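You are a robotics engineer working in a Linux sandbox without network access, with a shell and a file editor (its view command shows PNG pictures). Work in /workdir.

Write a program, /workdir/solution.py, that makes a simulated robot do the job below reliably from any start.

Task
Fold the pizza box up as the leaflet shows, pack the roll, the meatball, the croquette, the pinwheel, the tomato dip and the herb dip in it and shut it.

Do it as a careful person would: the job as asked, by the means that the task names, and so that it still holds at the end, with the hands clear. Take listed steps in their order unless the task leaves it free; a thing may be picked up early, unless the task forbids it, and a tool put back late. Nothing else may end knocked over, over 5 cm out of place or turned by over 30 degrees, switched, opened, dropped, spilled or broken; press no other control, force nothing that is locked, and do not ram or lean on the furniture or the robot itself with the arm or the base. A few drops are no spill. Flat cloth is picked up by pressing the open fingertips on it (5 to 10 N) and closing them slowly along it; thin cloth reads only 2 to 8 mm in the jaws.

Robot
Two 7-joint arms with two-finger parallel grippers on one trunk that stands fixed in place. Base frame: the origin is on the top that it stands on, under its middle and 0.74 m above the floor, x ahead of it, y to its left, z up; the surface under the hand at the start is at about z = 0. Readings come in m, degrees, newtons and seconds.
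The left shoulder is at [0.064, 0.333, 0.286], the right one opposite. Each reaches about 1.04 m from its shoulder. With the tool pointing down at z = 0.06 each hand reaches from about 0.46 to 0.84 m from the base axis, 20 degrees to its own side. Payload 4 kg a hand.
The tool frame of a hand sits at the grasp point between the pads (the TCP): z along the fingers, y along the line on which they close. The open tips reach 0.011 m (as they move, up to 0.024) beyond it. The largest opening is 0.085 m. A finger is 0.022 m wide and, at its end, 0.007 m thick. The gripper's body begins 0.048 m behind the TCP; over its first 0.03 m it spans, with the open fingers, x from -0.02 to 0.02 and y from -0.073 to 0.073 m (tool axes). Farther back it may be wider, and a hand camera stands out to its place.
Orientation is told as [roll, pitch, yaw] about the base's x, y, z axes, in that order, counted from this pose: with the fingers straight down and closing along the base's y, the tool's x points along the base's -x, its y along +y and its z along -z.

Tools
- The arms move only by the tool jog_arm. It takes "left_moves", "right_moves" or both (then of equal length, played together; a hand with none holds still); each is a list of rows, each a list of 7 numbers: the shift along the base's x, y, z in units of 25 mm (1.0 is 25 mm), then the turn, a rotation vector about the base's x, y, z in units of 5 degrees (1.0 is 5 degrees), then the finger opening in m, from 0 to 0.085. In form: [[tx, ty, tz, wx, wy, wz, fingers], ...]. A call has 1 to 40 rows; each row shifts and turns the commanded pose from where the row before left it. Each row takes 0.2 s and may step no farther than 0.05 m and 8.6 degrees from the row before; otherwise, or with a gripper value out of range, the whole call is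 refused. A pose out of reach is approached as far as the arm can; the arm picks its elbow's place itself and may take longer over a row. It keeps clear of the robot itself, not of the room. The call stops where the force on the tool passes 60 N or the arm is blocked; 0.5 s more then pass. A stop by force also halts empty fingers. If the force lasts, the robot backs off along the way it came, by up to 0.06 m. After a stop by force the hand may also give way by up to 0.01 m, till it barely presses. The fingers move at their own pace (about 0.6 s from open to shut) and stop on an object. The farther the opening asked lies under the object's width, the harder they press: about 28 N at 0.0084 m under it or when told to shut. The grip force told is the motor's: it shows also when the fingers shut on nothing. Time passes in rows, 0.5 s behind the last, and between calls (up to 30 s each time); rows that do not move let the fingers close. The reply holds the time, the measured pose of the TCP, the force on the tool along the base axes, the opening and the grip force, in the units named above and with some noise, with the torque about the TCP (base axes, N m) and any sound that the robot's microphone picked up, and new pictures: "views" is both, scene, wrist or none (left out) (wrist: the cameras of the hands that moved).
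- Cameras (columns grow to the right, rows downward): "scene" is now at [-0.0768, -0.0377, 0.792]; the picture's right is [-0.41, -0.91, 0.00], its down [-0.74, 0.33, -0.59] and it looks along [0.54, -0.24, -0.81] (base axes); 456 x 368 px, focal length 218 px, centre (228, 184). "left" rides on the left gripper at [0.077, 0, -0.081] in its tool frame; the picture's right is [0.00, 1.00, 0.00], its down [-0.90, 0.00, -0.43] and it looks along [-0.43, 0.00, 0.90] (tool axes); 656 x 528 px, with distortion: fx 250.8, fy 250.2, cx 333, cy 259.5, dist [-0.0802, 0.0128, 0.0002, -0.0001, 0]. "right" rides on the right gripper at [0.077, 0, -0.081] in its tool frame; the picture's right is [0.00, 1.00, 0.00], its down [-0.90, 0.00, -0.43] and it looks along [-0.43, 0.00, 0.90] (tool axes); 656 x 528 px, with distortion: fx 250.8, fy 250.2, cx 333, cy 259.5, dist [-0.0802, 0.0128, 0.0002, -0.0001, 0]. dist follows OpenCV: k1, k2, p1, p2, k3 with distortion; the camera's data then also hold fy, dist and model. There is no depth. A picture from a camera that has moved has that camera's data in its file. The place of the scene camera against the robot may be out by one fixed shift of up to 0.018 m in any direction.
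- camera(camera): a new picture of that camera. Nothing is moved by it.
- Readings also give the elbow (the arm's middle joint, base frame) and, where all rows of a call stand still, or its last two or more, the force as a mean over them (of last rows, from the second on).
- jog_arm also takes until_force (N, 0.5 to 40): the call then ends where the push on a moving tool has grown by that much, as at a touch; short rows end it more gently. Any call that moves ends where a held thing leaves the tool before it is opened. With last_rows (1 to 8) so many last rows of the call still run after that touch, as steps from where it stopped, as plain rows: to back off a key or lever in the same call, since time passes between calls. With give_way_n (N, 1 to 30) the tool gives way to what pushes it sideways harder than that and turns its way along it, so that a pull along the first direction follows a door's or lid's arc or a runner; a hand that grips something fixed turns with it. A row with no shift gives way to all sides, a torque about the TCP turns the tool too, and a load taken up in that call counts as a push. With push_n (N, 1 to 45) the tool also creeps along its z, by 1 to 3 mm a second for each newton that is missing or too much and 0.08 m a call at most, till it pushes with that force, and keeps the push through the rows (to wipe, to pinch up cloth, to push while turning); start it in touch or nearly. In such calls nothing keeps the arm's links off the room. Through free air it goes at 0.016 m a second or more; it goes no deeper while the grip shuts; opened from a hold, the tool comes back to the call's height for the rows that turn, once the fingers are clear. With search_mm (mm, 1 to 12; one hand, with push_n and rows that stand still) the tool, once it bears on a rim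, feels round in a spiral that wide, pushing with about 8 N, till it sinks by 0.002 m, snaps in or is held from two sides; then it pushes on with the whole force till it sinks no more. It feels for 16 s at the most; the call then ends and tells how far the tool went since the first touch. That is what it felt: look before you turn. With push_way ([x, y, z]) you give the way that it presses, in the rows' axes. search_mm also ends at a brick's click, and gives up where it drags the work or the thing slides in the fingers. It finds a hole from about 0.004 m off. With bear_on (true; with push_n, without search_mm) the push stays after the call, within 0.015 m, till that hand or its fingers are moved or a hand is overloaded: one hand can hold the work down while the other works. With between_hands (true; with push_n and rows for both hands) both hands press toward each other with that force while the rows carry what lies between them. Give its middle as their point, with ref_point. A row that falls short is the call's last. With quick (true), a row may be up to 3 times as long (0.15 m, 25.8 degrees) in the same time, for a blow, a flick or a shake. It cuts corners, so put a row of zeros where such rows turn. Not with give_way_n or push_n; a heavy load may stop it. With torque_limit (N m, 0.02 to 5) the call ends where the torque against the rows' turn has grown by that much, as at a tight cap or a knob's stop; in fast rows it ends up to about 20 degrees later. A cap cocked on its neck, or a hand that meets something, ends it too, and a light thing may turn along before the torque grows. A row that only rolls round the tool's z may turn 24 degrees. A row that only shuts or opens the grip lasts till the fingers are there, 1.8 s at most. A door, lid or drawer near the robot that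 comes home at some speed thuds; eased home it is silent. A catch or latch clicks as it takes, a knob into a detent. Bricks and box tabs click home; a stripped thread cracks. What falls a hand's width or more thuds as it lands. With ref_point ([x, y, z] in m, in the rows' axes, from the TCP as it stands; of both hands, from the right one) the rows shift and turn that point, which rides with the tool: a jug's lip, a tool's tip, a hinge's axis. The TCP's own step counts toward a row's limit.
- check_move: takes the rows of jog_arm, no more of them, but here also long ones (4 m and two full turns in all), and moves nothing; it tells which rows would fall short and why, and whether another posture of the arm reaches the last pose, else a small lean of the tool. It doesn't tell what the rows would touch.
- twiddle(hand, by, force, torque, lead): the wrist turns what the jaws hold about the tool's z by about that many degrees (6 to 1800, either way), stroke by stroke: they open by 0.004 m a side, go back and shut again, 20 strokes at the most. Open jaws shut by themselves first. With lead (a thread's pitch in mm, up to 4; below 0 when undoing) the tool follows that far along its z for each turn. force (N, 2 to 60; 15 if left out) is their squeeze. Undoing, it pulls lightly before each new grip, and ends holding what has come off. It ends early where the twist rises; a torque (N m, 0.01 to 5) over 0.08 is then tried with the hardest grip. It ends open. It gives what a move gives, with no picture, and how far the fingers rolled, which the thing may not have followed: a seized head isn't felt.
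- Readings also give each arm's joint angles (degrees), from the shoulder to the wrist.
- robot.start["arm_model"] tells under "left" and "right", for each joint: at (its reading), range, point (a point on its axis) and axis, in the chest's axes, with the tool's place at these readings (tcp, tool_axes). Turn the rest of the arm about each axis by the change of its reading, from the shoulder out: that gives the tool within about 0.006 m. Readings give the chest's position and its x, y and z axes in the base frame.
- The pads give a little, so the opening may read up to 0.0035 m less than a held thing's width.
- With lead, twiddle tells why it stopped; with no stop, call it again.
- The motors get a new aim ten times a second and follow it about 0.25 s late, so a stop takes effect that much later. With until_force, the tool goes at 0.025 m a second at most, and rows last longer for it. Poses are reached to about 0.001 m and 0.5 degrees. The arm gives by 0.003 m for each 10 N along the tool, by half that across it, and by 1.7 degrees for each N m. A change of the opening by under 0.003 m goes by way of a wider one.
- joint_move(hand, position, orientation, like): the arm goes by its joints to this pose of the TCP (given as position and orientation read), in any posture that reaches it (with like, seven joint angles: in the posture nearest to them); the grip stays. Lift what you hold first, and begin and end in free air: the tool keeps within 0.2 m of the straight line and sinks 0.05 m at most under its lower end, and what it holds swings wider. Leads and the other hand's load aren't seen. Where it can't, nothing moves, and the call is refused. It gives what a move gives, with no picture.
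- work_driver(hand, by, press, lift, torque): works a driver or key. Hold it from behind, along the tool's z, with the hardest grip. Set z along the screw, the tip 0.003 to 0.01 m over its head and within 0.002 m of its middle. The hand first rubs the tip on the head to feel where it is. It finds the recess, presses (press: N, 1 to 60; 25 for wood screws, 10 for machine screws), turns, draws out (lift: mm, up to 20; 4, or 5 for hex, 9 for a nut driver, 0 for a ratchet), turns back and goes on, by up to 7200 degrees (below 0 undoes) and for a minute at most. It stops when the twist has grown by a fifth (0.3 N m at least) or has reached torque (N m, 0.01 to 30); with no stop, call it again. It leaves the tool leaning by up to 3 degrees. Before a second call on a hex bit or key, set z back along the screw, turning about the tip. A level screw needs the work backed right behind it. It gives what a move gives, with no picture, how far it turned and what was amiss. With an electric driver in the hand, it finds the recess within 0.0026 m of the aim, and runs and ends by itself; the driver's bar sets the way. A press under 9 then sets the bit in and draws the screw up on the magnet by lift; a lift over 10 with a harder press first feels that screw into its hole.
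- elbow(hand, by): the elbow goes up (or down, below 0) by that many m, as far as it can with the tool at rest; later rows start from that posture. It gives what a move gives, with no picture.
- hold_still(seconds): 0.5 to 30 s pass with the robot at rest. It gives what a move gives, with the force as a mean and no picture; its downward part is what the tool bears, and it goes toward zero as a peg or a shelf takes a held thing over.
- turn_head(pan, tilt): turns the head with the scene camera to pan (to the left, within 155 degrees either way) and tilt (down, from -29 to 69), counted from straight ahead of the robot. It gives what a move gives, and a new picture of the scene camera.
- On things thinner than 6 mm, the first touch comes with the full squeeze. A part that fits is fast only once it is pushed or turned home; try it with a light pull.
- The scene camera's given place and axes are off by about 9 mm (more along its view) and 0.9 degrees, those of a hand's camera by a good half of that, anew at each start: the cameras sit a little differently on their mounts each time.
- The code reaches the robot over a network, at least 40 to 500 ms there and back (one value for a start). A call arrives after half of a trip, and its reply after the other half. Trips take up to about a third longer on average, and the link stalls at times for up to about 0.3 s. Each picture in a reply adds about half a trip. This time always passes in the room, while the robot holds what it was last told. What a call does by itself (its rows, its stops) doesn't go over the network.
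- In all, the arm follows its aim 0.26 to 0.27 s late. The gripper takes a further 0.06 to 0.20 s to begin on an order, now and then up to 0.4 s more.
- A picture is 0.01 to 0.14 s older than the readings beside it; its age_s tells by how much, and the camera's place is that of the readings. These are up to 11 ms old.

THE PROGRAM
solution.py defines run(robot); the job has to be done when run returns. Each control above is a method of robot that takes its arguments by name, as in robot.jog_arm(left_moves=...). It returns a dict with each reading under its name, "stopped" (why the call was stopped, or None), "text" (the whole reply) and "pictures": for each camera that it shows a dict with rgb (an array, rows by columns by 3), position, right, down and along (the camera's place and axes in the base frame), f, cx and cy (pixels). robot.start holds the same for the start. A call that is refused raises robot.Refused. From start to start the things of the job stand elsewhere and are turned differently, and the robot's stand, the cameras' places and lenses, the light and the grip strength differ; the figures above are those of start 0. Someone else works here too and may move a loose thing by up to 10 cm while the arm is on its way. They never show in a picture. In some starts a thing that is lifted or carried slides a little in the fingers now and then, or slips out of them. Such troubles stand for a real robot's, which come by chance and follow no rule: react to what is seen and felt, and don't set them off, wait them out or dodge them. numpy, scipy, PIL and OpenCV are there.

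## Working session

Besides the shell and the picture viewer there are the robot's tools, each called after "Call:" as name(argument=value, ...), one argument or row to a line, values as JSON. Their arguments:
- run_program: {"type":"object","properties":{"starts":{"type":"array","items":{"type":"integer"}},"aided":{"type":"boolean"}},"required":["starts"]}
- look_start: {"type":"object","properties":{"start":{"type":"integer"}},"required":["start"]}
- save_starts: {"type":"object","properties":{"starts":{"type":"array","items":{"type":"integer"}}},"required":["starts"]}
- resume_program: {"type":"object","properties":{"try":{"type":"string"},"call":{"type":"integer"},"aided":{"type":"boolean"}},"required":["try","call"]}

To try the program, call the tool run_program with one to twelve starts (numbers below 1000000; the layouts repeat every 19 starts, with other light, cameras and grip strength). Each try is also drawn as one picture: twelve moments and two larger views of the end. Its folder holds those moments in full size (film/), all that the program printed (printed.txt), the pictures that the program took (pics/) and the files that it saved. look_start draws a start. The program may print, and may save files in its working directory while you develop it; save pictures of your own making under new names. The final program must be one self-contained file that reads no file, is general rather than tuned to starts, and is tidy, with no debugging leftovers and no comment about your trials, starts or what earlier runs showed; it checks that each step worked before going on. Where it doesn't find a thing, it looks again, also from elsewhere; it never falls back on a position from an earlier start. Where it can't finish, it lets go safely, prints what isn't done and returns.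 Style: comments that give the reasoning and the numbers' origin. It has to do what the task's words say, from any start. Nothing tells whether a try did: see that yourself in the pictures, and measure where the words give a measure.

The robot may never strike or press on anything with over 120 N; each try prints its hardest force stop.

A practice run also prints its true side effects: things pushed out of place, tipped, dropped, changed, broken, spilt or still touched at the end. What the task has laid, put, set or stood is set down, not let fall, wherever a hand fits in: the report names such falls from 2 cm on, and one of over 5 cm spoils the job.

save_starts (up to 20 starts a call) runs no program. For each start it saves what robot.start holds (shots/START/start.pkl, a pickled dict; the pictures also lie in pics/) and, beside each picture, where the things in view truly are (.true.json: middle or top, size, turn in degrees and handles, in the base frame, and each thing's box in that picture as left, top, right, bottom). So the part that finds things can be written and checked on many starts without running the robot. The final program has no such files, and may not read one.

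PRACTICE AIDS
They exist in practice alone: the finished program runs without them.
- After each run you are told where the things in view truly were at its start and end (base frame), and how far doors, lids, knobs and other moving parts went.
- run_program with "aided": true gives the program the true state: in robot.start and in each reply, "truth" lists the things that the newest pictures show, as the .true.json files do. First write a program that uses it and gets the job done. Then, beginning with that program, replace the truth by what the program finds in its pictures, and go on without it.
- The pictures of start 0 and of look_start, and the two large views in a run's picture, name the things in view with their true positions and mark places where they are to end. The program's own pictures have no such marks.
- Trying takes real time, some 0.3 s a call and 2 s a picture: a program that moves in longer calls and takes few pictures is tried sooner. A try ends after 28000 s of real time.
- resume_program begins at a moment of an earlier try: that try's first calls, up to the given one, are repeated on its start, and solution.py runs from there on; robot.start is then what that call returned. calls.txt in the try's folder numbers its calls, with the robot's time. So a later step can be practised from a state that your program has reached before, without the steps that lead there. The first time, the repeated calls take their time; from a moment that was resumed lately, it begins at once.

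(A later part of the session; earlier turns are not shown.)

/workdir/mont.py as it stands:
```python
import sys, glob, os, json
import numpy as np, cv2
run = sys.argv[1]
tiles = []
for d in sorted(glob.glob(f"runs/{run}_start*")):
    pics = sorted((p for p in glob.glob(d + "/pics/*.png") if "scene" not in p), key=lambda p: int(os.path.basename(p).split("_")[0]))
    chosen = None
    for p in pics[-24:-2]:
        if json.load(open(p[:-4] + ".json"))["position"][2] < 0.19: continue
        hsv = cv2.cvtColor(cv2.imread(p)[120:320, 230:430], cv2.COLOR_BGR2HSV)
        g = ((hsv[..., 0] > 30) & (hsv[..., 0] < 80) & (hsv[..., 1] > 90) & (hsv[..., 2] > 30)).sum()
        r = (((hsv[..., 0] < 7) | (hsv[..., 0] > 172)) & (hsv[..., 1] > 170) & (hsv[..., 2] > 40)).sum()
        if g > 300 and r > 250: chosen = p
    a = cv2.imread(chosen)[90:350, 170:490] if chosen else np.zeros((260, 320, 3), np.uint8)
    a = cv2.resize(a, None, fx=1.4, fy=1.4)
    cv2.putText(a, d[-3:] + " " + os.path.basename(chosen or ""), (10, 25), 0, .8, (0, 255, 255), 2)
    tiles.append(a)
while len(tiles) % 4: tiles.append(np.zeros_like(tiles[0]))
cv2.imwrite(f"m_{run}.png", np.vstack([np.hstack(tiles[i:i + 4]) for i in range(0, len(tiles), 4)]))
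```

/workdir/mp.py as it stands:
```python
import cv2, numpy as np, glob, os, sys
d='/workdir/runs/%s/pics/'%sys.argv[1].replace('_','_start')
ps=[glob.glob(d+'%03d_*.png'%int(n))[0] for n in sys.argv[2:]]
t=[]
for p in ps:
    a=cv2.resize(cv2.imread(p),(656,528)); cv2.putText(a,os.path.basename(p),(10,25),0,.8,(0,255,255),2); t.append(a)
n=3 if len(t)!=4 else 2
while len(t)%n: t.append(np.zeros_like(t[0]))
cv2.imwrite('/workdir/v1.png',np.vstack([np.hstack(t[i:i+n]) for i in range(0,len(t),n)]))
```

Call:
run_program(
  starts=[346,347,348,349,350,351,352,353],
)

```text
start 346: the program ran to its end; ended at 1953 s after 859 calls; force stops 0; side effects: none; picture: runs/101_start346/film.png
truly, at the start (base frame, m): pizza box middle [0.223, 0.418, 0.002], turned 75.0 degrees; roll middle [0.144, 0.697, 0.019], turned 161.0 degrees; pizza box inside top [0.221, 0.419, 0.003], turned 75.0 degrees; meatball middle [0.126, 0.627, 0.019], turned 161.0 degrees; croquette middle [0.221, 0.677, 0.017], turned 161.0 degrees; pinwheel middle [0.204, 0.607, 0.014], turned 161.0 degrees; tomato dip middle [0.025, 0.167, 0.015], turned 136.0 degrees; herb dip middle [0.288, 0.133, 0.015], turned 169.0 degrees; pin wheel middle [0.28, -0.01, 0.006], turned 145.0 degrees; pin wheel middle [0.28, -0.1, 0.006], turned 134.0 degrees; pin wheel middle [0.19, -0.01, 0.006], turned 123.0 degrees; baking tray middle [0.174, 0.652, 0.006], turned -104.0 degrees; pizza box left front ear middle [0.287, 0.28, 0.002], turned to 0.0 degrees (shut 90.0, open 0.0); pin wheel middle [0.19, -0.1, 0.006], turned 112.0 degrees; pizza box right lid wing middle [0.067, 0.571, 0.002], turned to 0.0 degrees (shut 90.0, open 0.0); pizza box right back ear middle [0.161, 0.556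, 0.002], turned to 0.0 degrees (shut 90.0, open 0.0)
truly, at the end (base frame, m): pizza box inside top [0.453, 0.193, 0.003], turned 33.0 degrees; pizza box wall top middle [0.494, 0.13, 0.042], turned to 84.3 degrees (shut 90.0, open 0.0); pizza box lid middle [0.452, 0.195, 0.038], turned to 92.1 degrees (shut 90.0, open 0.0); pizza box inner wall middle [0.492, 0.133, 0.023], turned to 94.6 degrees (shut 90.0, open 0.0); pizza box front wall middle [0.496, 0.127, 0.022], turned to 89.3 degrees (shut 90.0, open 0.0); pizza box lid flap middle [0.489, 0.138, 0.019], turned to 98.4 degrees (shut 90.0, open 0.0); pizza box right lid wing middle [0.531, 0.244, 0.023], turned to 87.4 degrees (shut 90.0, open 0.0); pizza box left lid wing middle [0.375, 0.144, 0.023], turned to 87.4 degrees (shut 90.0, open 0.0); pizza box right side middle [0.535, 0.244, 0.022], turned to 90.6 degrees (shut 90.0, open 0.0); pizza box left side middle [0.373, 0.139, 0.022], turned to 90.7 degrees (shut 90.0, open 0.0); pizza box back wall middle [0.413, 0.256, 0.022], turned to 90.7 degrees (shut 90.0, open 0.0); pin wheel middle [0.28, -0.01, 0.006], turned 145.0 degrees; pin wheel middle [0.19, -0.01, 0.006], turned 123.0 degrees; pin wheel middle [0.1, -0.01, 0.006], turned 101.0 degrees; pin wheel middle [0.28, -0.1, 0.006], turned 134.0 degrees; pin wheel middle [0.19, -0.1, 0.006], turned 112.0 degrees
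truly, parts that move: pizza box left front ear turns from 90 (shut) to 0 (open) degrees: 0 at the start, -76.4 to 172 on the way, 89.5 at the end; pizza box right lid wing turns from 90 (shut) to 0 (open) degrees: 0 at the start, 0 to 103.9 on the way, 87.4 at the end; pizza box right back ear turns from 90 (shut) to 0 (open) degrees: 0 at the start, -78.5 to 172 on the way, 92.1 at the end; pizza box wall top turns from 90 (shut) to 0 (open) degrees: -0 at the start, -0 to 99.2 on the way, 84.3 at the end; pizza box front wall turns from 90 (shut) to 0 (open) degrees: -0 at the start, -0.1 to 90.9 on the way, 89.3 at the end; pizza box inner wall turns from 90 (shut) to 0 (open) degrees: 0 at the start, -1.5 to 109.8 on the way, 94.6 at the end; pizza box right front ear turns from 90 (shut) to 0 (open) degrees: 0 at the start, -78.5 to 172 on the way, 89.5 at the end; pizza box right side turns from 90 (shut) to 0 (open) degrees: 0 at the start, 0 to 160.6 on the way, 90.6 at the end

start 347: the program ran to its end; ended at 1659 s after 797 calls; force stops 0; side effects: none; picture: runs/101_start347/film.png
truly, at the start (base frame, m): pizza box middle [0.297, -0.373, 0.002], turned 78.0 degrees; roll middle [0.331, -0.676, 0.019], turned -38.0 degrees; pizza box inside top [0.295, -0.373, 0.003], turned 78.0 degrees; meatball middle [0.37, -0.615, 0.019], turned -38.0 degrees; croquette middle [0.264, -0.632, 0.017], turned -38.0 degrees; pinwheel middle [0.303, -0.572, 0.014], turned -38.0 degrees; tomato dip middle [0.349, -0.169, 0.015], turned 135.0 degrees; herb dip middle [0.191, -0.171, 0.015], turned -123.0 degrees; pin wheel middle [0.3, 0.11, 0.006], turned -79.0 degrees; pizza box leaflet middle [-0.003, -0.683, 0.133], turned 80.0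 degrees; pin wheel middle [0.21, 0.11, 0.006], turned -57.0 degrees; pin wheel middle [0.3, 0.2, 0.006], turned -90.0 degrees; pizza box right side middle [0.32, -0.259, 0.002], turned to 0.0 degrees (shut 90.0, open 0.0); pizza box right front ear middle [0.417, -0.279, 0.002], turned to 0.0 degrees (shut 90.0, open 0.0); baking tray middle [0.317, -0.624, 0.006], turned 57.0 degrees; pizza box right back ear middle [0.226, -0.24, 0.002], turned to 0.0 degrees (shut 90.0, open 0.0)
truly, at the end (base frame, m): pizza box inside top [0.359, -0.036, 0.003], turned 164.0 degrees; pizza box wall top middle [0.379, 0.036, 0.042], turned to 83.4 degrees (shut 90.0, open 0.0); pizza box lid middle [0.358, -0.039, 0.038], turned to 92.2 degrees (shut 90.0, open 0.0); pizza box inner wall middle [0.378, 0.033, 0.023], turned to 95.5 degrees (shut 90.0, open 0.0); pizza box front wall middle [0.38, 0.04, 0.022], turned to 89.3 degrees (shut 90.0, open 0.0); pizza box lid flap middle [0.377, 0.027, 0.019], turned to 97.3 degrees (shut 90.0, open 0.0); pizza box left lid wing middle [0.448, -0.062, 0.023], turned to 87.2 degrees (shut 90.0, open 0.0); pizza box right lid wing middle [0.269, -0.012, 0.023], turned to 87.2 degrees (shut 90.0, open 0.0); pizza box left side middle [0.453, -0.06, 0.022], turned to 89.9 degrees (shut 90.0, open 0.0); pizza box right side middle [0.266, -0.009, 0.022], turned to 89.6 degrees (shut 90.0, open 0.0); pizza box back wall middle [0.339, -0.108, 0.022], turned to 90.5 degrees (shut 90.0, open 0.0); pin wheel middle [0.3, 0.11, 0.006], turned -79.0 degrees; pin wheel middle [0.21, 0.11, 0.006], turned -57.0 degrees; pin wheel middle [0.3, 0.2, 0.006], turned -90.0 degrees; pin wheel middle [0.21, 0.2, 0.006], turned -68.0 degrees; pin wheel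 middle [0.12, 0.11, 0.006], turned -35.0 degrees
truly, parts that move: pizza box right side turns from 90 (shut) to 0 (open) degrees: 0 at the start, 0 to 160 on the way, 89.6 at the end; pizza box right front ear turns from 90 (shut) to 0 (open) degrees: 0 at the start, -76 to 171.4 on the way, 89.5 at the end; pizza box right back ear turns from 90 (shut) to 0 (open) degrees: 0 at the start, -76 to 171.5 on the way, 90.7 at the end; pizza box left back ear turns from 90 (shut) to 0 (open) degrees: 0 at the start, -77.2 to 172 on the way, 90.1 at the end; pizza box left side turns from 90 (shut) to 0 (open) degrees: 0 at the start, 0 to 160.3 on the way, 89.9 at the end; pizza box left lid wing turns from 90 (shut) to 0 (open) degrees: 0 at the start, 0 to 98.2 on the way, 87.2 at the end; pizza box front wall turns from 90 (shut) to 0 (open) degrees: -0 at the start, -0.1 to 91.4 on the way, 89.3 at the end; pizza box wall top turns from 90 (shut) to 0 (open) degrees: -0 at the start, -0 to 98.8 on the way, 83.4 at the end

start 348: the program ran to its end; ended at 1849 s after 861 calls; force stops 0; side effects: none; picture: runs/101_start348/film.png
truly, at the start (base frame, m): pizza box middle [0.219, -0.276, 0.002], turned 76.0 degrees; roll middle [0.165, -0.533, 0.019], turned 124.0 degrees; pizza box inside top [0.218, -0.276, 0.003], turned 76.0 degrees; meatball middle [0.11, -0.579, 0.019], turned 124.0 degrees; croquette middle [0.216, -0.595, 0.017], turned 124.0 degrees; pinwheel middle [0.16, -0.64, 0.014], turned 124.0 degrees; tomato dip middle [0.365, -0.117, 0.015], turned 67.0 degrees; herb dip middle [0.15, -0.023, 0.015], turned -91.0 degrees; pizza box leaflet middle [-0.08, -0.638, 0.133], turned 96.0 degrees; baking tray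 middle [0.163, -0.587, 0.006], turned -141.0 degrees; pizza box right front ear middle [0.343, -0.188, 0.002], turned to 0.0 degrees (shut 90.0, open 0.0); pizza box inner wall middle [0.358, -0.312, 0.002], turned to 0.0 degrees (shut 90.0, open 0.0); pin wheel middle [0.3, 0.11, 0.006], turned -79.0 degrees; pizza box right side middle [0.248, -0.163, 0.002], turned to 0.0 degrees (shut 90.0, open 0.0); pizza box wall top middle [0.336, -0.306, 0.002], turned to -0.0 degrees (shut 90.0, open 0.0); pizza box front wall middle [0.313, -0.3, 0.002], turned to -0.0 degrees (shut 90.0, open 0.0)
truly, at the end (base frame, m): pizza box inside top [0.347, -0.046, 0.003], turned 164.0 degrees; pizza box wall top middle [0.368, 0.026, 0.042], turned to 87.6 degrees (shut 90.0, open 0.0); pizza box lid middle [0.346, -0.049, 0.038], turned to 92.2 degrees (shut 90.0, open 0.0); pizza box inner wall middle [0.367, 0.022, 0.022], turned to 91.3 degrees (shut 90.0, open 0.0); pizza box front wall middle [0.369, 0.029, 0.022], turned to 89.2 degrees (shut 90.0, open 0.0); pizza box right lid wing middle [0.257, -0.021, 0.023], turned to 87.3 degrees (shut 90.0, open 0.0); pizza box left lid wing middle [0.435, -0.073, 0.023], turned to 87.3 degrees (shut 90.0, open 0.0); pizza box right side middle [0.254, -0.018, 0.022], turned to 90.0 degrees (shut 90.0, open 0.0); pizza box left side middle [0.44, -0.071, 0.022], turned to 90.0 degrees (shut 90.0, open 0.0); pizza box back wall middle [0.326, -0.118, 0.022], turned to 90.6 degrees (shut 90.0, open 0.0); pin wheel middle [0.3, 0.11, 0.006], turned -79.0 degrees; pin wheel middle [0.21, 0.11, 0.006], turned -57.0 degrees; pin wheel middle [0.3, 0.2, 0.006], turned -90.0 degrees; pin wheel middle [0.21, 0.2, 0.006], turned -68.0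 degrees; pin wheel middle [0.12, 0.11, 0.006], turned -35.0 degrees; wheel spacer middle [0.325, 0.29, 0.005], turned -90.0 degrees
truly, parts that move: pizza box right front ear turns from 90 (shut) to 0 (open) degrees: 0 at the start, -76.6 to 172 on the way, 89.5 at the end; pizza box inner wall turns from 90 (shut) to 0 (open) degrees: 0 at the start, -1.4 to 108 on the way, 91.3 at the end; pizza box right side turns from 90 (shut) to 0 (open) degrees: 0 at the start, 0 to 160.1 on the way, 90 at the end; pizza box wall top turns from 90 (shut) to 0 (open) degrees: -0 at the start, -0 to 99.2 on the way, 87.6 at the end; pizza box front wall turns from 90 (shut) to 0 (open) degrees: -0 at the start, -0.1 to 91.2 on the way, 89.2 at the end; pizza box left front ear turns from 90 (shut) to 0 (open) degrees: 0 at the start, -78.9 to 172 on the way, 89.5 at the end; pizza box left side turns from 90 (shut) to 0 (open) degrees: 0 at the start, 0 to 160.8 on the way, 90 at the end; pizza box right back ear turns from 90 (shut) to 0 (open) degrees: 0 at the start, -76.6 to 172 on the way, 91.4 at the end
Trying again: the herb dip is not between the fingers
Trying again: the left front ear rests at only 67 degrees

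start 349: the program ran to its end; ended at 1587 s after 794 calls; force stops 0; side effects: none; picture: runs/101_start349/film.png
truly, at the start (base frame, m): pizza box middle [0.232, 0.353, 0.002], turned -94.0 degrees; roll middle [0.184, 0.697, 0.019], turned 27.0 degrees; pizza box inside top [0.234, 0.353, 0.003], turned -94.0 degrees; meatball middle [0.146, 0.758, 0.019], turned 27.0 degrees; croquette middle [0.116, 0.655, 0.017], turned 27.0 degrees; pinwheel middle [0.078, 0.716, 0.014], turned 27.0 degrees; tomato dip middle [0.112, 0.14, 0.015], turned -15.0 degrees; herb dip middle [0.254, 0.128, 0.015], turned 18.0 degrees; pizza box leaflet middle [0.367, 0.786, 0.133], turned -94.0 degrees; pizza box left lid wing middle [0.43, 0.446, 0.002], turned to 0.0 degrees (shut 90.0, open 0.0); pin wheel middle [0.28, -0.01, 0.006], turned 145.0 degrees; pizza box left back ear middle [0.336, 0.462, 0.002], turned to 0.0 degrees (shut 90.0, open 0.0); pin wheel middle [0.28, -0.1, 0.006], turned 134.0 degrees; pin wheel middle [0.19, -0.01, 0.006], turned 123.0 degrees; pizza box right lid wing middle [0.414, 0.232, 0.002], turned to 0.0 degrees (shut 90.0, open 0.0); pizza box right back ear middle [0.319, 0.23, 0.002], turned to 0.0 degrees (shut 90.0, open 0.0)
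truly, at the end (base frame, m): pizza box inside top [0.421, 0.193, 0.003], turned 24.0 degrees; pizza box wall top middle [0.452, 0.124, 0.042], turned to 84.3 degrees (shut 90.0, open 0.0); pizza box lid middle [0.42, 0.195, 0.038], turned to 92.1 degrees (shut 90.0, open 0.0); pizza box inner wall middle [0.45, 0.128, 0.023], turned to 94.6 degrees (shut 90.0, open 0.0); pizza box front wall middle [0.453, 0.121, 0.022], turned to 89.3 degrees (shut 90.0, open 0.0); pizza box lid flap middle [0.448, 0.133, 0.019], turned to 97.2 degrees (shut 90.0, open 0.0); pizza box left lid wing middle [0.336, 0.155, 0.023], turned to 87.3 degrees (shut 90.0, open 0.0); pizza box right lid wing middle [0.505, 0.232, 0.023], turned to 87.2 degrees (shut 90.0, open 0.0); pizza box left side middle [0.334, 0.151, 0.022], turned to 90.0 degrees (shut 90.0, open 0.0); pizza box right side middle [0.51, 0.231, 0.022], turned to 89.9 degrees (shut 90.0, open 0.0); pizza box back wall middle [0.39, 0.261, 0.022], turned to 90.6 degrees (shut 90.0, open 0.0); pin wheel middle [0.19, -0.01, 0.006], turned 123.0 degrees; pin wheel middle [0.1, -0.01, 0.006], turned 101.0 degrees; pin wheel middle [0.28, -0.01, 0.006], turned 145.0 degrees; pin wheel middle [0.19, -0.1, 0.006], turned 112.0 degrees; pin wheel middle [0.1, -0.1, 0.006], turned 90.0 degrees
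truly, parts that move: pizza box left lid wing turns from 90 (shut) to 0 (open) degrees: 0 at the start, 0 to 99.7 on the way, 87.3 at the end; pizza box left back ear turns from 90 (shut) to 0 (open) degrees: 0 at the start, -76.7 to 172 on the way, 90.3 at the end; pizza box right lid wing turns from 90 (shut) to 0 (open) degrees: 0 at the start, 0 to 93.4 on the way, 87.2 at the end; pizza box right back ear turns from 90 (shut) to 0 (open) degrees: 0 at the start, -77 to 172 on the way, 90.7 at the end; pizza box back wall turns from 90 (shut) to 0 (open) degrees: -0 at the start, -0.3 to 90.7 on the way, 90.6 at the end; pizza box lid turns from 90 (shut) to 0 (open) degrees: 0 at the start, -0.2 to 92.1 on the way, 92.1 at the end; pizza box left side turns from 90 (shut) to 0 (open) degrees: 0 at the start, -0.1 to 160.1 on the way, 90 at the end; pizza box lid flap turns from 90 (shut) to 0 (open) degrees: 0 at the start, -0.1 to 172 on the way, 97.2 at the end

start 350: the program ran to its end; ended at 1604 s after 819 calls; force stops 0; side effects: none; picture: runs/101_start350/film.png
truly, at the start (base frame, m): pizza box middle [0.193, 0.066, 0.002], turned 74.0 degrees; roll middle [0.233, -0.247, 0.019], turned -4.0 degrees; pizza box inside top [0.191, 0.066, 0.003], turned 74.0 degrees; meatball middle [0.232, -0.175, 0.019], turned -4.0 degrees; croquette middle [0.153, -0.248, 0.017], turned -4.0 degrees; pinwheel middle [0.152, -0.176, 0.014], turned -4.0 degrees; tomato dip middle [0.187, 0.311, 0.015], turned 104.0 degrees; herb dip middle [0.232, 0.407, 0.015], turned 86.0 degrees; pizza box right front ear middle [0.319, 0.152, 0.002], turned to 0.0 degrees (shut 90.0, open 0.0); pizza box left front ear middle [0.256, -0.073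, 0.002], turned to 0.0 degrees (shut 90.0, open 0.0); pizza box right side middle [0.224, 0.178, 0.002], turned to 0.0 degrees (shut 90.0, open 0.0); pizza box inner wall middle [0.331, 0.027, 0.002], turned to -0.0 degrees (shut 90.0, open 0.0); pizza box wall top middle [0.309, 0.034, 0.002], turned to -0.0 degrees (shut 90.0, open 0.0); pizza box front wall middle [0.286, 0.04, 0.002], turned to -0.0 degrees (shut 90.0, open 0.0); baking tray middle [0.193, -0.212, 0.006], turned 91.0 degrees; pizza box right back ear middle [0.132, 0.204, 0.002], turned to 0.0 degrees (shut 90.0, open 0.0)
truly, at the end (base frame, m): pizza box middle [0.257, 0.015, 0.002], turned 9.0 degrees; pizza box inside top [0.257, 0.017, 0.003], turned 9.0 degrees; pizza box wall top middle [0.269, -0.057, 0.041], turned to 94.9 degrees (shut 90.0, open 0.0); pizza box lid middle [0.257, 0.02, 0.038], turned to 92.1 degrees (shut 90.0, open 0.0); pizza box inner wall middle [0.268, -0.053, 0.021], turned to 84.1 degrees (shut 90.0, open 0.0); pizza box front wall middle [0.269, -0.06, 0.022], turned to 89.3 degrees (shut 90.0, open 0.0); pizza box lid flap middle [0.267, -0.048, 0.019], turned to 95.7 degrees (shut 90.0, open 0.0); pizza box left lid wing middle [0.165, 0.004, 0.023], turned to 87.2 degrees (shut 90.0, open 0.0); pizza box right lid wing middle [0.349, 0.032, 0.023], turned to 87.2 degrees (shut 90.0, open 0.0); pizza box left side middle [0.162, 0.001, 0.022], turned to 89.8 degrees (shut 90.0, open 0.0); pizza box right side middle [0.353, 0.03, 0.022], turned to 89.7 degrees (shut 90.0, open 0.0); pizza box back wall middle [0.246, 0.091, 0.022], turned to 90.6 degrees (shut 90.0, open 0.0); baking tray middle [0.193, -0.212, 0.006], turned 91.0 degrees; pizza box leaflet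 middle [-0.113, -0.311, 0.133], turned 87.0 degrees
truly, parts that move: pizza box right front ear turns from 90 (shut) to 0 (open) degrees: 0 at the start, -74.9 to 172 on the way, 89.5 at the end; pizza box left front ear turns from 90 (shut) to 0 (open) degrees: 0 at the start, -77.9 to 170.8 on the way, 89.5 at the end; pizza box right side turns from 90 (shut) to 0 (open) degrees: 0 at the start, 0 to 159.7 on the way, 89.7 at the end; pizza box inner wall turns from 90 (shut) to 0 (open) degrees: -0 at the start, -1.5 to 106.5 on the way, 84.1 at the end; pizza box wall top turns from 90 (shut) to 0 (open) degrees: -0 at the start, -0 to 98.6 on the way, 94.9 at the end; pizza box front wall turns from 90 (shut) to 0 (open) degrees: -0 at the start, -0.1 to 90.8 on the way, 89.3 at the end; pizza box right back ear turns from 90 (shut) to 0 (open) degrees: 0 at the start, -74.9 to 171.1 on the way, 90.3 at the end; pizza box left side turns from 90 (shut) to 0 (open) degrees: 0 at the start, 0 to 160.5 on the way, 89.8 at the end

start 351: the program ran to its end; ended at 1608 s after 810 calls; force stops 0; side effects: none; picture: runs/101_start351/film.png
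truly, at the start (base frame, m): pizza box middle [0.255, -0.318, 0.002], turned 62.0 degrees; roll middle [0.244, -0.571, 0.019], turned 54.0 degrees; pizza box inside top [0.254, -0.318, 0.003], turned 62.0 degrees; meatball middle [0.182, -0.534, 0.019], turned 54.0 degrees; croquette middle [0.204, -0.64, 0.017], turned 54.0 degrees; pinwheel middle [0.142, -0.603, 0.014], turned 54.0 degrees; tomato dip middle [0.289, -0.106, 0.015], turned -108.0 degrees; herb dip middle [0.277, -0.027, 0.015], turned -110.0 degrees; pizza box leaflet middle [-0.071, -0.641, 0.133], turned 98.0 degrees; pizza box right front ear middle [0.397, -0.262, 0.002], turned to 0.0 degrees (shut 90.0, open 0.0); baking tray middle [0.193, -0.587, 0.006], turned 149.0 degrees; pizza box right side middle [0.311, -0.216, 0.002], turned to 0.0 degrees (shut 90.0, open 0.0); pin wheel middle [0.3, 0.11, 0.006], turned -79.0 degrees; pizza box right back ear middle [0.226, -0.17, 0.002], turned to 0.0 degrees (shut 90.0, open 0.0); pizza box inner wall middle [0.381, -0.386, 0.002], turned to 0.0 degrees (shut 90.0, open 0.0); pizza box wall top middle [0.361, -0.375, 0.002], turned to -0.0 degrees (shut 90.0, open 0.0)
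truly, at the end (base frame, m): pizza box inside top [0.359, -0.029, 0.003], turned 169.0 degrees; pizza box wall top middle [0.373, 0.045, 0.041], turned to 94.9 degrees (shut 90.0, open 0.0); pizza box lid middle [0.358, -0.032, 0.038], turned to 92.1 degrees (shut 90.0, open 0.0); pizza box inner wall middle [0.373, 0.041, 0.021], turned to 84.0 degrees (shut 90.0, open 0.0); pizza box front wall middle [0.374, 0.048, 0.022], turned to 89.3 degrees (shut 90.0, open 0.0); pizza box right lid wing middle [0.268, -0.012, 0.023], turned to 87.2 degrees (shut 90.0, open 0.0); pizza box left lid wing middle [0.449, -0.048, 0.023], turned to 87.2 degrees (shut 90.0, open 0.0); pizza box right side middle [0.264, -0.008, 0.022], turned to 89.9 degrees (shut 90.0, open 0.0); pizza box left side middle [0.454, -0.046, 0.022], turned to 89.7 degrees (shut 90.0, open 0.0); pizza box back wall middle [0.344, -0.102, 0.022], turned to 90.6 degrees (shut 90.0, open 0.0); pin wheel middle [0.3, 0.11, 0.006], turned -79.0 degrees; pin wheel middle [0.21, 0.11, 0.006], turned -57.0 degrees; pin wheel middle [0.3, 0.2, 0.006], turned -90.0 degrees; pin wheel middle [0.21, 0.2, 0.006], turned -68.0 degrees; pin wheel middle [0.12, 0.11, 0.006], turned -35.0 degrees; pin wheel middle [0.12, 0.2, 0.006], turned -46.0 degrees
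truly, parts that move: pizza box right front ear turns from 90 (shut) to 0 (open) degrees: 0 at the start, -77.8 to 171.6 on the way, 89.5 at the end; pizza box right side turns from 90 (shut) to 0 (open) degrees: 0 at the start, 0 to 160.4 on the way, 89.9 at the end; pizza box right back ear turns from 90 (shut) to 0 (open) degrees: 0 at the start, -77.7 to 172 on the way, 90.8 at the end; pizza box inner wall turns from 90 (shut) to 0 (open) degrees: 0 at the start, -1.5 to 109.8 on the way, 84 at the end; pizza box wall top turns from 90 (shut) to 0 (open) degrees: -0 at the start, -0 to 98.7 on the way, 94.9 at the end; pizza box front wall turns from 90 (shut) to 0 (open) degrees: -0 at the start, -0.1 to 90.8 on the way, 89.3 at the end; pizza box left front ear turns from 90 (shut) to 0 (open) degrees: 0 at the start, -75.6 to 171.3 on the way, 89.5 at the end; pizza box left side turns from 90 (shut) to 0 (open) degrees: 0 at the start, 0 to 160 on the way, 89.7 at the end

start 352: the program ran to its end; ended at 1701 s after 814 calls; force stops 0; side effects: none; picture: runs/101_start352/film.png
truly, at the start (base frame, m): pizza box middle [0.219, -0.289, 0.002], turned 84.0 degrees; roll middle [0.189, -0.584, 0.019], turned -90.0 degrees; pizza box inside top [0.218, -0.288, 0.003], turned 84.0 degrees; meatball middle [0.26, -0.577, 0.019], turned -90.0 degrees; croquette middle [0.181, -0.504, 0.017], turned -90.0 degrees; pinwheel middle [0.253, -0.498, 0.014], turned -90.0 degrees; tomato dip middle [0.302, -0.101, 0.015], turned -126.0 degrees; herb dip middle [0.119, -0.096, 0.015], turned 20.0 degrees; pizza box leaflet middle [-0.044, -0.639, 0.133], turned 102.0 degrees; baking tray middle [0.221, -0.541, 0.006], turned 5.0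 degrees; pizza box right front ear middle [0.329, -0.183, 0.002], turned to 0.0 degrees (shut 90.0, open 0.0); pizza box right side middle [0.232, -0.173, 0.002], turned to 0.0 degrees (shut 90.0, open 0.0); pizza box inner wall middle [0.362, -0.303, 0.002], turned to 0.0 degrees (shut 90.0, open 0.0); pizza box wall top middle [0.339, -0.301, 0.002], turned to -0.0 degrees (shut 90.0, open 0.0); pizza box front wall middle [0.316, -0.299, 0.002], turned to -0.0 degrees (shut 90.0, open 0.0); pin wheel middle [0.25, 0.11, 0.006], turned -79.0 degrees
truly, at the end (base frame, m): pizza box inside top [0.282, -0.043, 0.003], turned 177.0 degrees; pizza box wall top middle [0.285, 0.032, 0.041], turned to 92.8 degrees (shut 90.0, open 0.0); pizza box lid middle [0.282, -0.046, 0.038], turned to 92.2 degrees (shut 90.0, open 0.0); pizza box inner wall middle [0.285, 0.029, 0.022], turned to 86.2 degrees (shut 90.0, open 0.0); pizza box front wall middle [0.285, 0.036, 0.022], turned to 89.3 degrees (shut 90.0, open 0.0); pizza box lid flap middle [0.285, 0.023, 0.019], turned to 97.4 degrees (shut 90.0, open 0.0); pizza box right lid wing middle [0.189, -0.04, 0.023], turned to 87.2 degrees (shut 90.0, open 0.0); pizza box left lid wing middle [0.374, -0.048, 0.023], turned to 87.2 degrees (shut 90.0, open 0.0); pizza box right side middle [0.185, -0.037, 0.022], turned to 89.6 degrees (shut 90.0, open 0.0); pizza box left side middle [0.378, -0.045, 0.022], turned to 89.5 degrees (shut 90.0, open 0.0); pizza box back wall middle [0.278, -0.117, 0.022], turned to 90.5 degrees (shut 90.0, open 0.0); pin wheel middle [0.25, 0.11, 0.006], turned -79.0 degrees; pin wheel middle [0.16, 0.11, 0.006], turned -57.0 degrees; pin wheel middle [0.25, 0.2, 0.006], turned -90.0 degrees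; pin wheel middle [0.16, 0.2, 0.006], turned -68.0 degrees; pin wheel middle [0.07, 0.11, 0.006], turned -35.0 degrees
truly, parts that move: pizza box right front ear turns from 90 (shut) to 0 (open) degrees: 0 at the start, -76.3 to 171.3 on the way, 89.5 at the end; pizza box right side turns from 90 (shut) to 0 (open) degrees: 0 at the start, -0.1 to 160 on the way, 89.6 at the end; pizza box inner wall turns from 90 (shut) to 0 (open) degrees: 0 at the start, -1.4 to 109.2 on the way, 86.2 at the end; pizza box wall top turns from 90 (shut) to 0 (open) degrees: -0 at the start, -0 to 98.6 on the way, 92.8 at the end; pizza box front wall turns from 90 (shut) to 0 (open) degrees: -0 at the start, -0.1 to 90.7 on the way, 89.3 at the end; pizza box left front ear turns from 90 (shut) to 0 (open) degrees: 0 at the start, -76.8 to 172 on the way, 89.5 at the end; pizza box left side turns from 90 (shut) to 0 (open) degrees: 0 at the start, 0 to 160.2 on the way, 89.5 at the end; pizza box right back ear turns from 90 (shut) to 0 (open) degrees: 0 at the start, -76.2 to 171.9 on the way, 90.9 at the end
Trying again: the herb dip is not between the fingers

start 353: the program ran to its end; ended at 1933 s after 864 calls; force stops 0; side effects: none; picture: runs/101_start353/film.png
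truly, at the start (base frame, m): pizza box middle [0.195, -0.081, 0.002], turned -107.0 degrees; roll middle [0.205, 0.095, 0.019], turned -23.0 degrees; pizza box inside top [0.197, -0.082, 0.003], turned -107.0 degrees; meatball middle [0.227, 0.164, 0.019], turned -23.0 degrees; croquette middle [0.129, 0.119, 0.017], turned -23.0 degrees; pinwheel middle [0.151, 0.188, 0.014], turned -23.0 degrees; tomato dip middle [0.204, -0.409, 0.015], turned 6.0 degrees; herb dip middle [0.278, -0.312, 0.015], turned -162.0 degrees; pizza box leaflet middle [0.494, 0.236, 0.133], turned -99.0 degrees; pizza box left lid wing middle [0.409, -0.034, 0.002], turned to 0.0 degrees (shut 90.0, open 0.0); pizza box left back ear middle [0.321, 0.002, 0.002], turned to 0.0 degrees (shut 90.0, open 0.0); pizza box right lid wing middle [0.347, -0.239, 0.002], turned to 0.0 degrees (shut 90.0, open 0.0); pizza box lid middle [0.375, -0.136, 0.002], turned to 0.0 degrees (shut 90.0, open 0.0); pizza box left side middle [0.229, 0.03, 0.002], turned to 0.0 degrees (shut 90.0, open 0.0); pizza box lid flap middle [0.459, -0.161, 0.002], turned to 0.0 degrees (shut 90.0, open 0.0); pizza box back wall middle [0.288, -0.109, 0.002], turned to -0.0 degrees (shut 90.0, open 0.0)
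truly, at the end (base frame, m): pizza box inside top [0.426, -0.153, 0.003], turned 115.0 degrees; pizza box wall top middle [0.494, -0.121, 0.042], turned to 84.2 degrees (shut 90.0, open 0.0); pizza box lid middle [0.423, -0.154, 0.038], turned to 92.2 degrees (shut 90.0, open 0.0); pizza box inner wall middle [0.49, -0.123, 0.023], turned to 94.7 degrees (shut 90.0, open 0.0); pizza box front wall middle [0.497, -0.12, 0.022], turned to 89.3 degrees (shut 90.0, open 0.0); pizza box lid flap middle [0.485, -0.125, 0.019], turned to 98.0 degrees (shut 90.0, open 0.0); pizza box left lid wing middle [0.464, -0.237, 0.023], turned to 87.2 degrees (shut 90.0, open 0.0); pizza box left side middle [0.468, -0.24, 0.022], turned to 89.3 degrees (shut 90.0, open 0.0); pizza box right lid wing middle [0.385, -0.069, 0.023], turned to 87.2 degrees (shut 90.0, open 0.0); pizza box right side middle [0.386, -0.065, 0.022], turned to 89.6 degrees (shut 90.0, open 0.0); pizza box back wall middle [0.358, -0.184, 0.022], turned to 90.6 degrees (shut 90.0, open 0.0); pin wheel middle [0.28, -0.51, 0.006], turned 145.0 degrees; pizza box leaflet middle [0.489, 0.272, 0.133], turned -100.0 degrees; baking tray middle [0.178, 0.142, 0.006], turned 72.0 degrees; pin wheel middle [0.28, -0.6, 0.006], turned 134.0 degrees
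truly, parts that move: pizza box left lid wing turns from 90 (shut) to 0 (open) degrees: 0 at the start, 0 to 99.6 on the way, 87.2 at the end; pizza box left back ear turns from 90 (shut) to 0 (open) degrees: 0 at the start, -75.2 to 171.6 on the way, 91.1 at the end; pizza box right lid wing turns from 90 (shut) to 0 (open) degrees: 0 at the start, 0 to 101.4 on the way, 87.2 at the end; pizza box lid turns from 90 (shut) to 0 (open) degrees: 0 at the start, -0.4 to 92.2 on the way, 92.2 at the end; pizza box left side turns from 90 (shut) to 0 (open) degrees: 0 at the start, 0 to 159.7 on the way, 89.3 at the end; pizza box lid flap turns from 90 (shut) to 0 (open) degrees: 0 at the start, 0 to 172 on the way, 98 at the end; pizza box back wall turns from 90 (shut) to 0 (open) degrees: -0 at the start, -0.2 to 90.7 on the way, 90.6 at the end; pizza box right back ear turns from 90 (shut) to 0 (open) degrees: 0 at the start, -74.6 to 171.8 on the way, 91.6 at the end
Trying again: the tomato dip is not between the fingers
```

```bash
cd /workdir; for f in runs/101_*/printed.txt; do echo $f; cut -c1-220 $f; done; grep -c elbow runs/101_*/calls.txt; python mont.py 101
```

```text
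runs/101_start346/printed.txt
runs/101_start347/printed.txt
runs/101_start348/printed.txt
Trying again: the herb dip is not between the fingers
Trying again: the left front ear rests at only 67 degrees
runs/101_start349/printed.txt
runs/101_start350/printed.txt
runs/101_start351/printed.txt
runs/101_start352/printed.txt
Trying again: the herb dip is not between the fingers
runs/101_start353/printed.txt
Trying again: the tomato dip is not between the fingers
runs/101_start346/calls.txt:6
runs/101_start347/calls.txt:0
runs/101_start348/calls.txt:1
runs/101_start349/calls.txt:3
runs/101_start350/calls.txt:1
runs/101_start351/calls.txt:2
runs/101_start352/calls.txt:0
runs/101_start353/calls.txt:2
```

View /workdir/m_101.png

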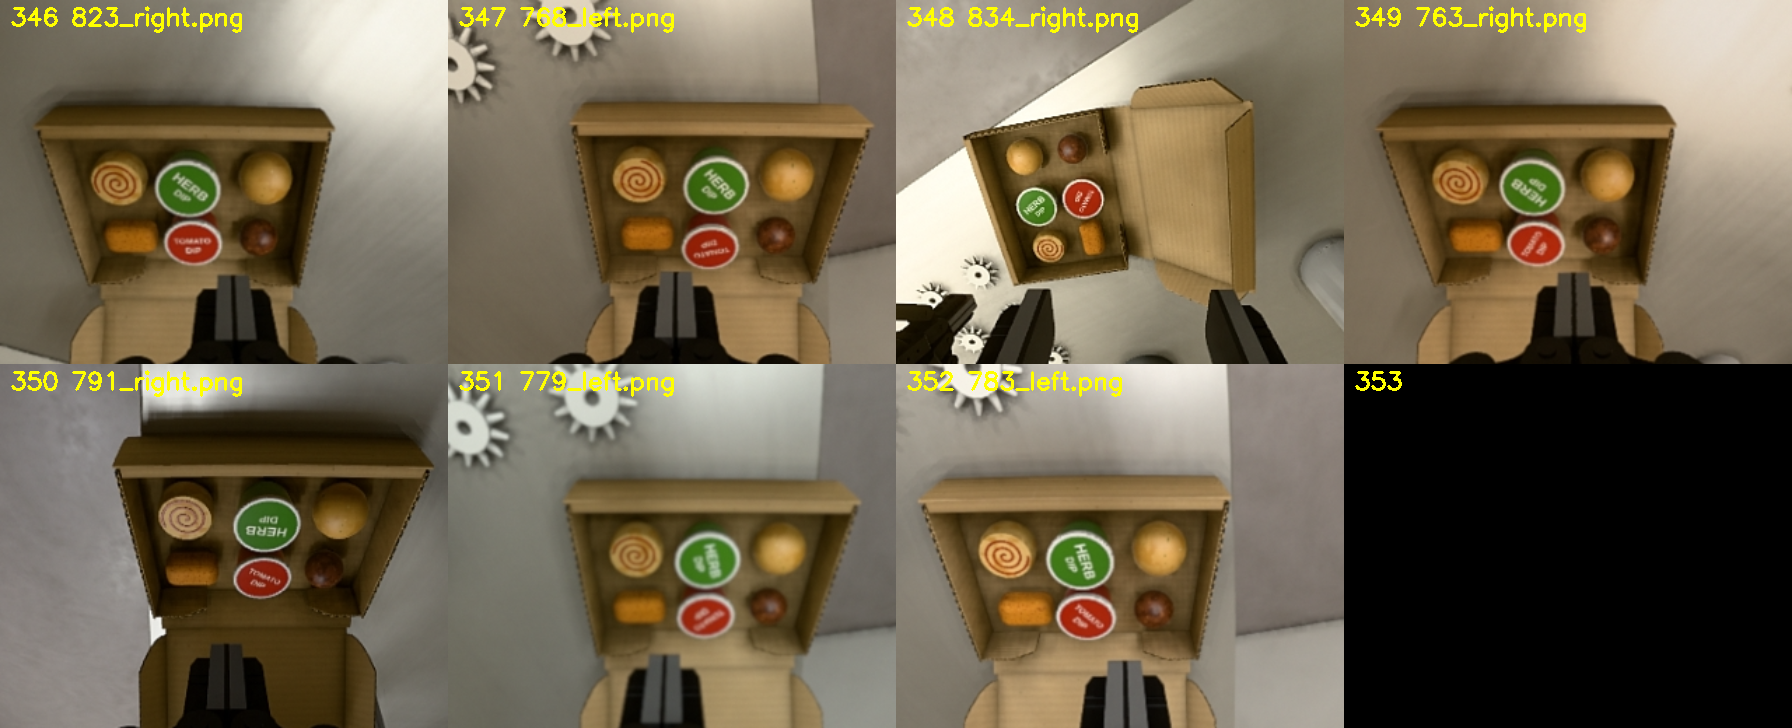

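```bash
cd /workdir; md5sum solution.py final_v5.py; python mp.py 101_353 $(ls runs/101_start353/pics/*.png | grep -v scene | sed 's/.*\///' | sort -n | tail -12 | head -6 | cut -d_ -f1); cp v1.png v353.png; for s in 348 352 353; do echo $s; sed -n '40,75p' runs/101_start$s/calls.txt | awk '{printf "%s:%s ",$1,substr($4,1,5)}'; echo; done
```

```text
a30c8d42a2811745f79f87d17103647e  solution.py
a30c8d42a2811745f79f87d17103647e  final_v5.py
348
40:jog_a 41:jog_a 42:jog_a 43:jog_a 44:jog_a 45:jog_a 46:jog_a 47:joint 48:joint 49:joint 50:camer 51:jog_a 52:jog_a 53:jog_a 54:jog_a 55:camer 56:camer 57:camer 58:jog_a 59:camer 60:joint 61:camer 62:jog_a 63:jog_a 64:jog_a 65:jog_a 66:jog_a 67:jog_a 68:jog_a 69:jog_a 70:jog_a 71:jog_a 72:jog_a 73:joint 74:camer 75:camer 
352
40:jog_a 41:jog_a 42:jog_a 43:jog_a 44:jog_a 45:joint 46:camer 47:jog_a 48:jog_a 49:jog_a 50:jog_a 51:camer 52:camer 53:camer 54:jog_a 55:camer 56:joint 57:camer 58:jog_a 59:jog_a 60:jog_a 61:jog_a 62:jog_a 63:jog_a 64:jog_a 65:jog_a 66:jog_a 67:jog_a 68:jog_a 69:joint 70:camer 71:camer 72:camer 73:jog_a 74:jog_a 75:jog_a 
353
40:camer 41:jog_a 42:joint 43:camer 44:joint 45:camer 46:jog_a 47:jog_a 48:jog_a 49:jog_a 50:jog_a 51:jog_a 52:jog_a 53:jog_a 54:jog_a 55:jog_a 56:jog_a 57:jog_a 58:joint 59:joint 60:joint 61:camer 62:jog_a 63:jog_a 64:jog_a 65:jog_a 66:jog_a 67:jog_a 68:jog_a 69:jog_a 70:jog_a 71:jog_a 72:jog_a 73:joint 74:camer 75:camer 
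```

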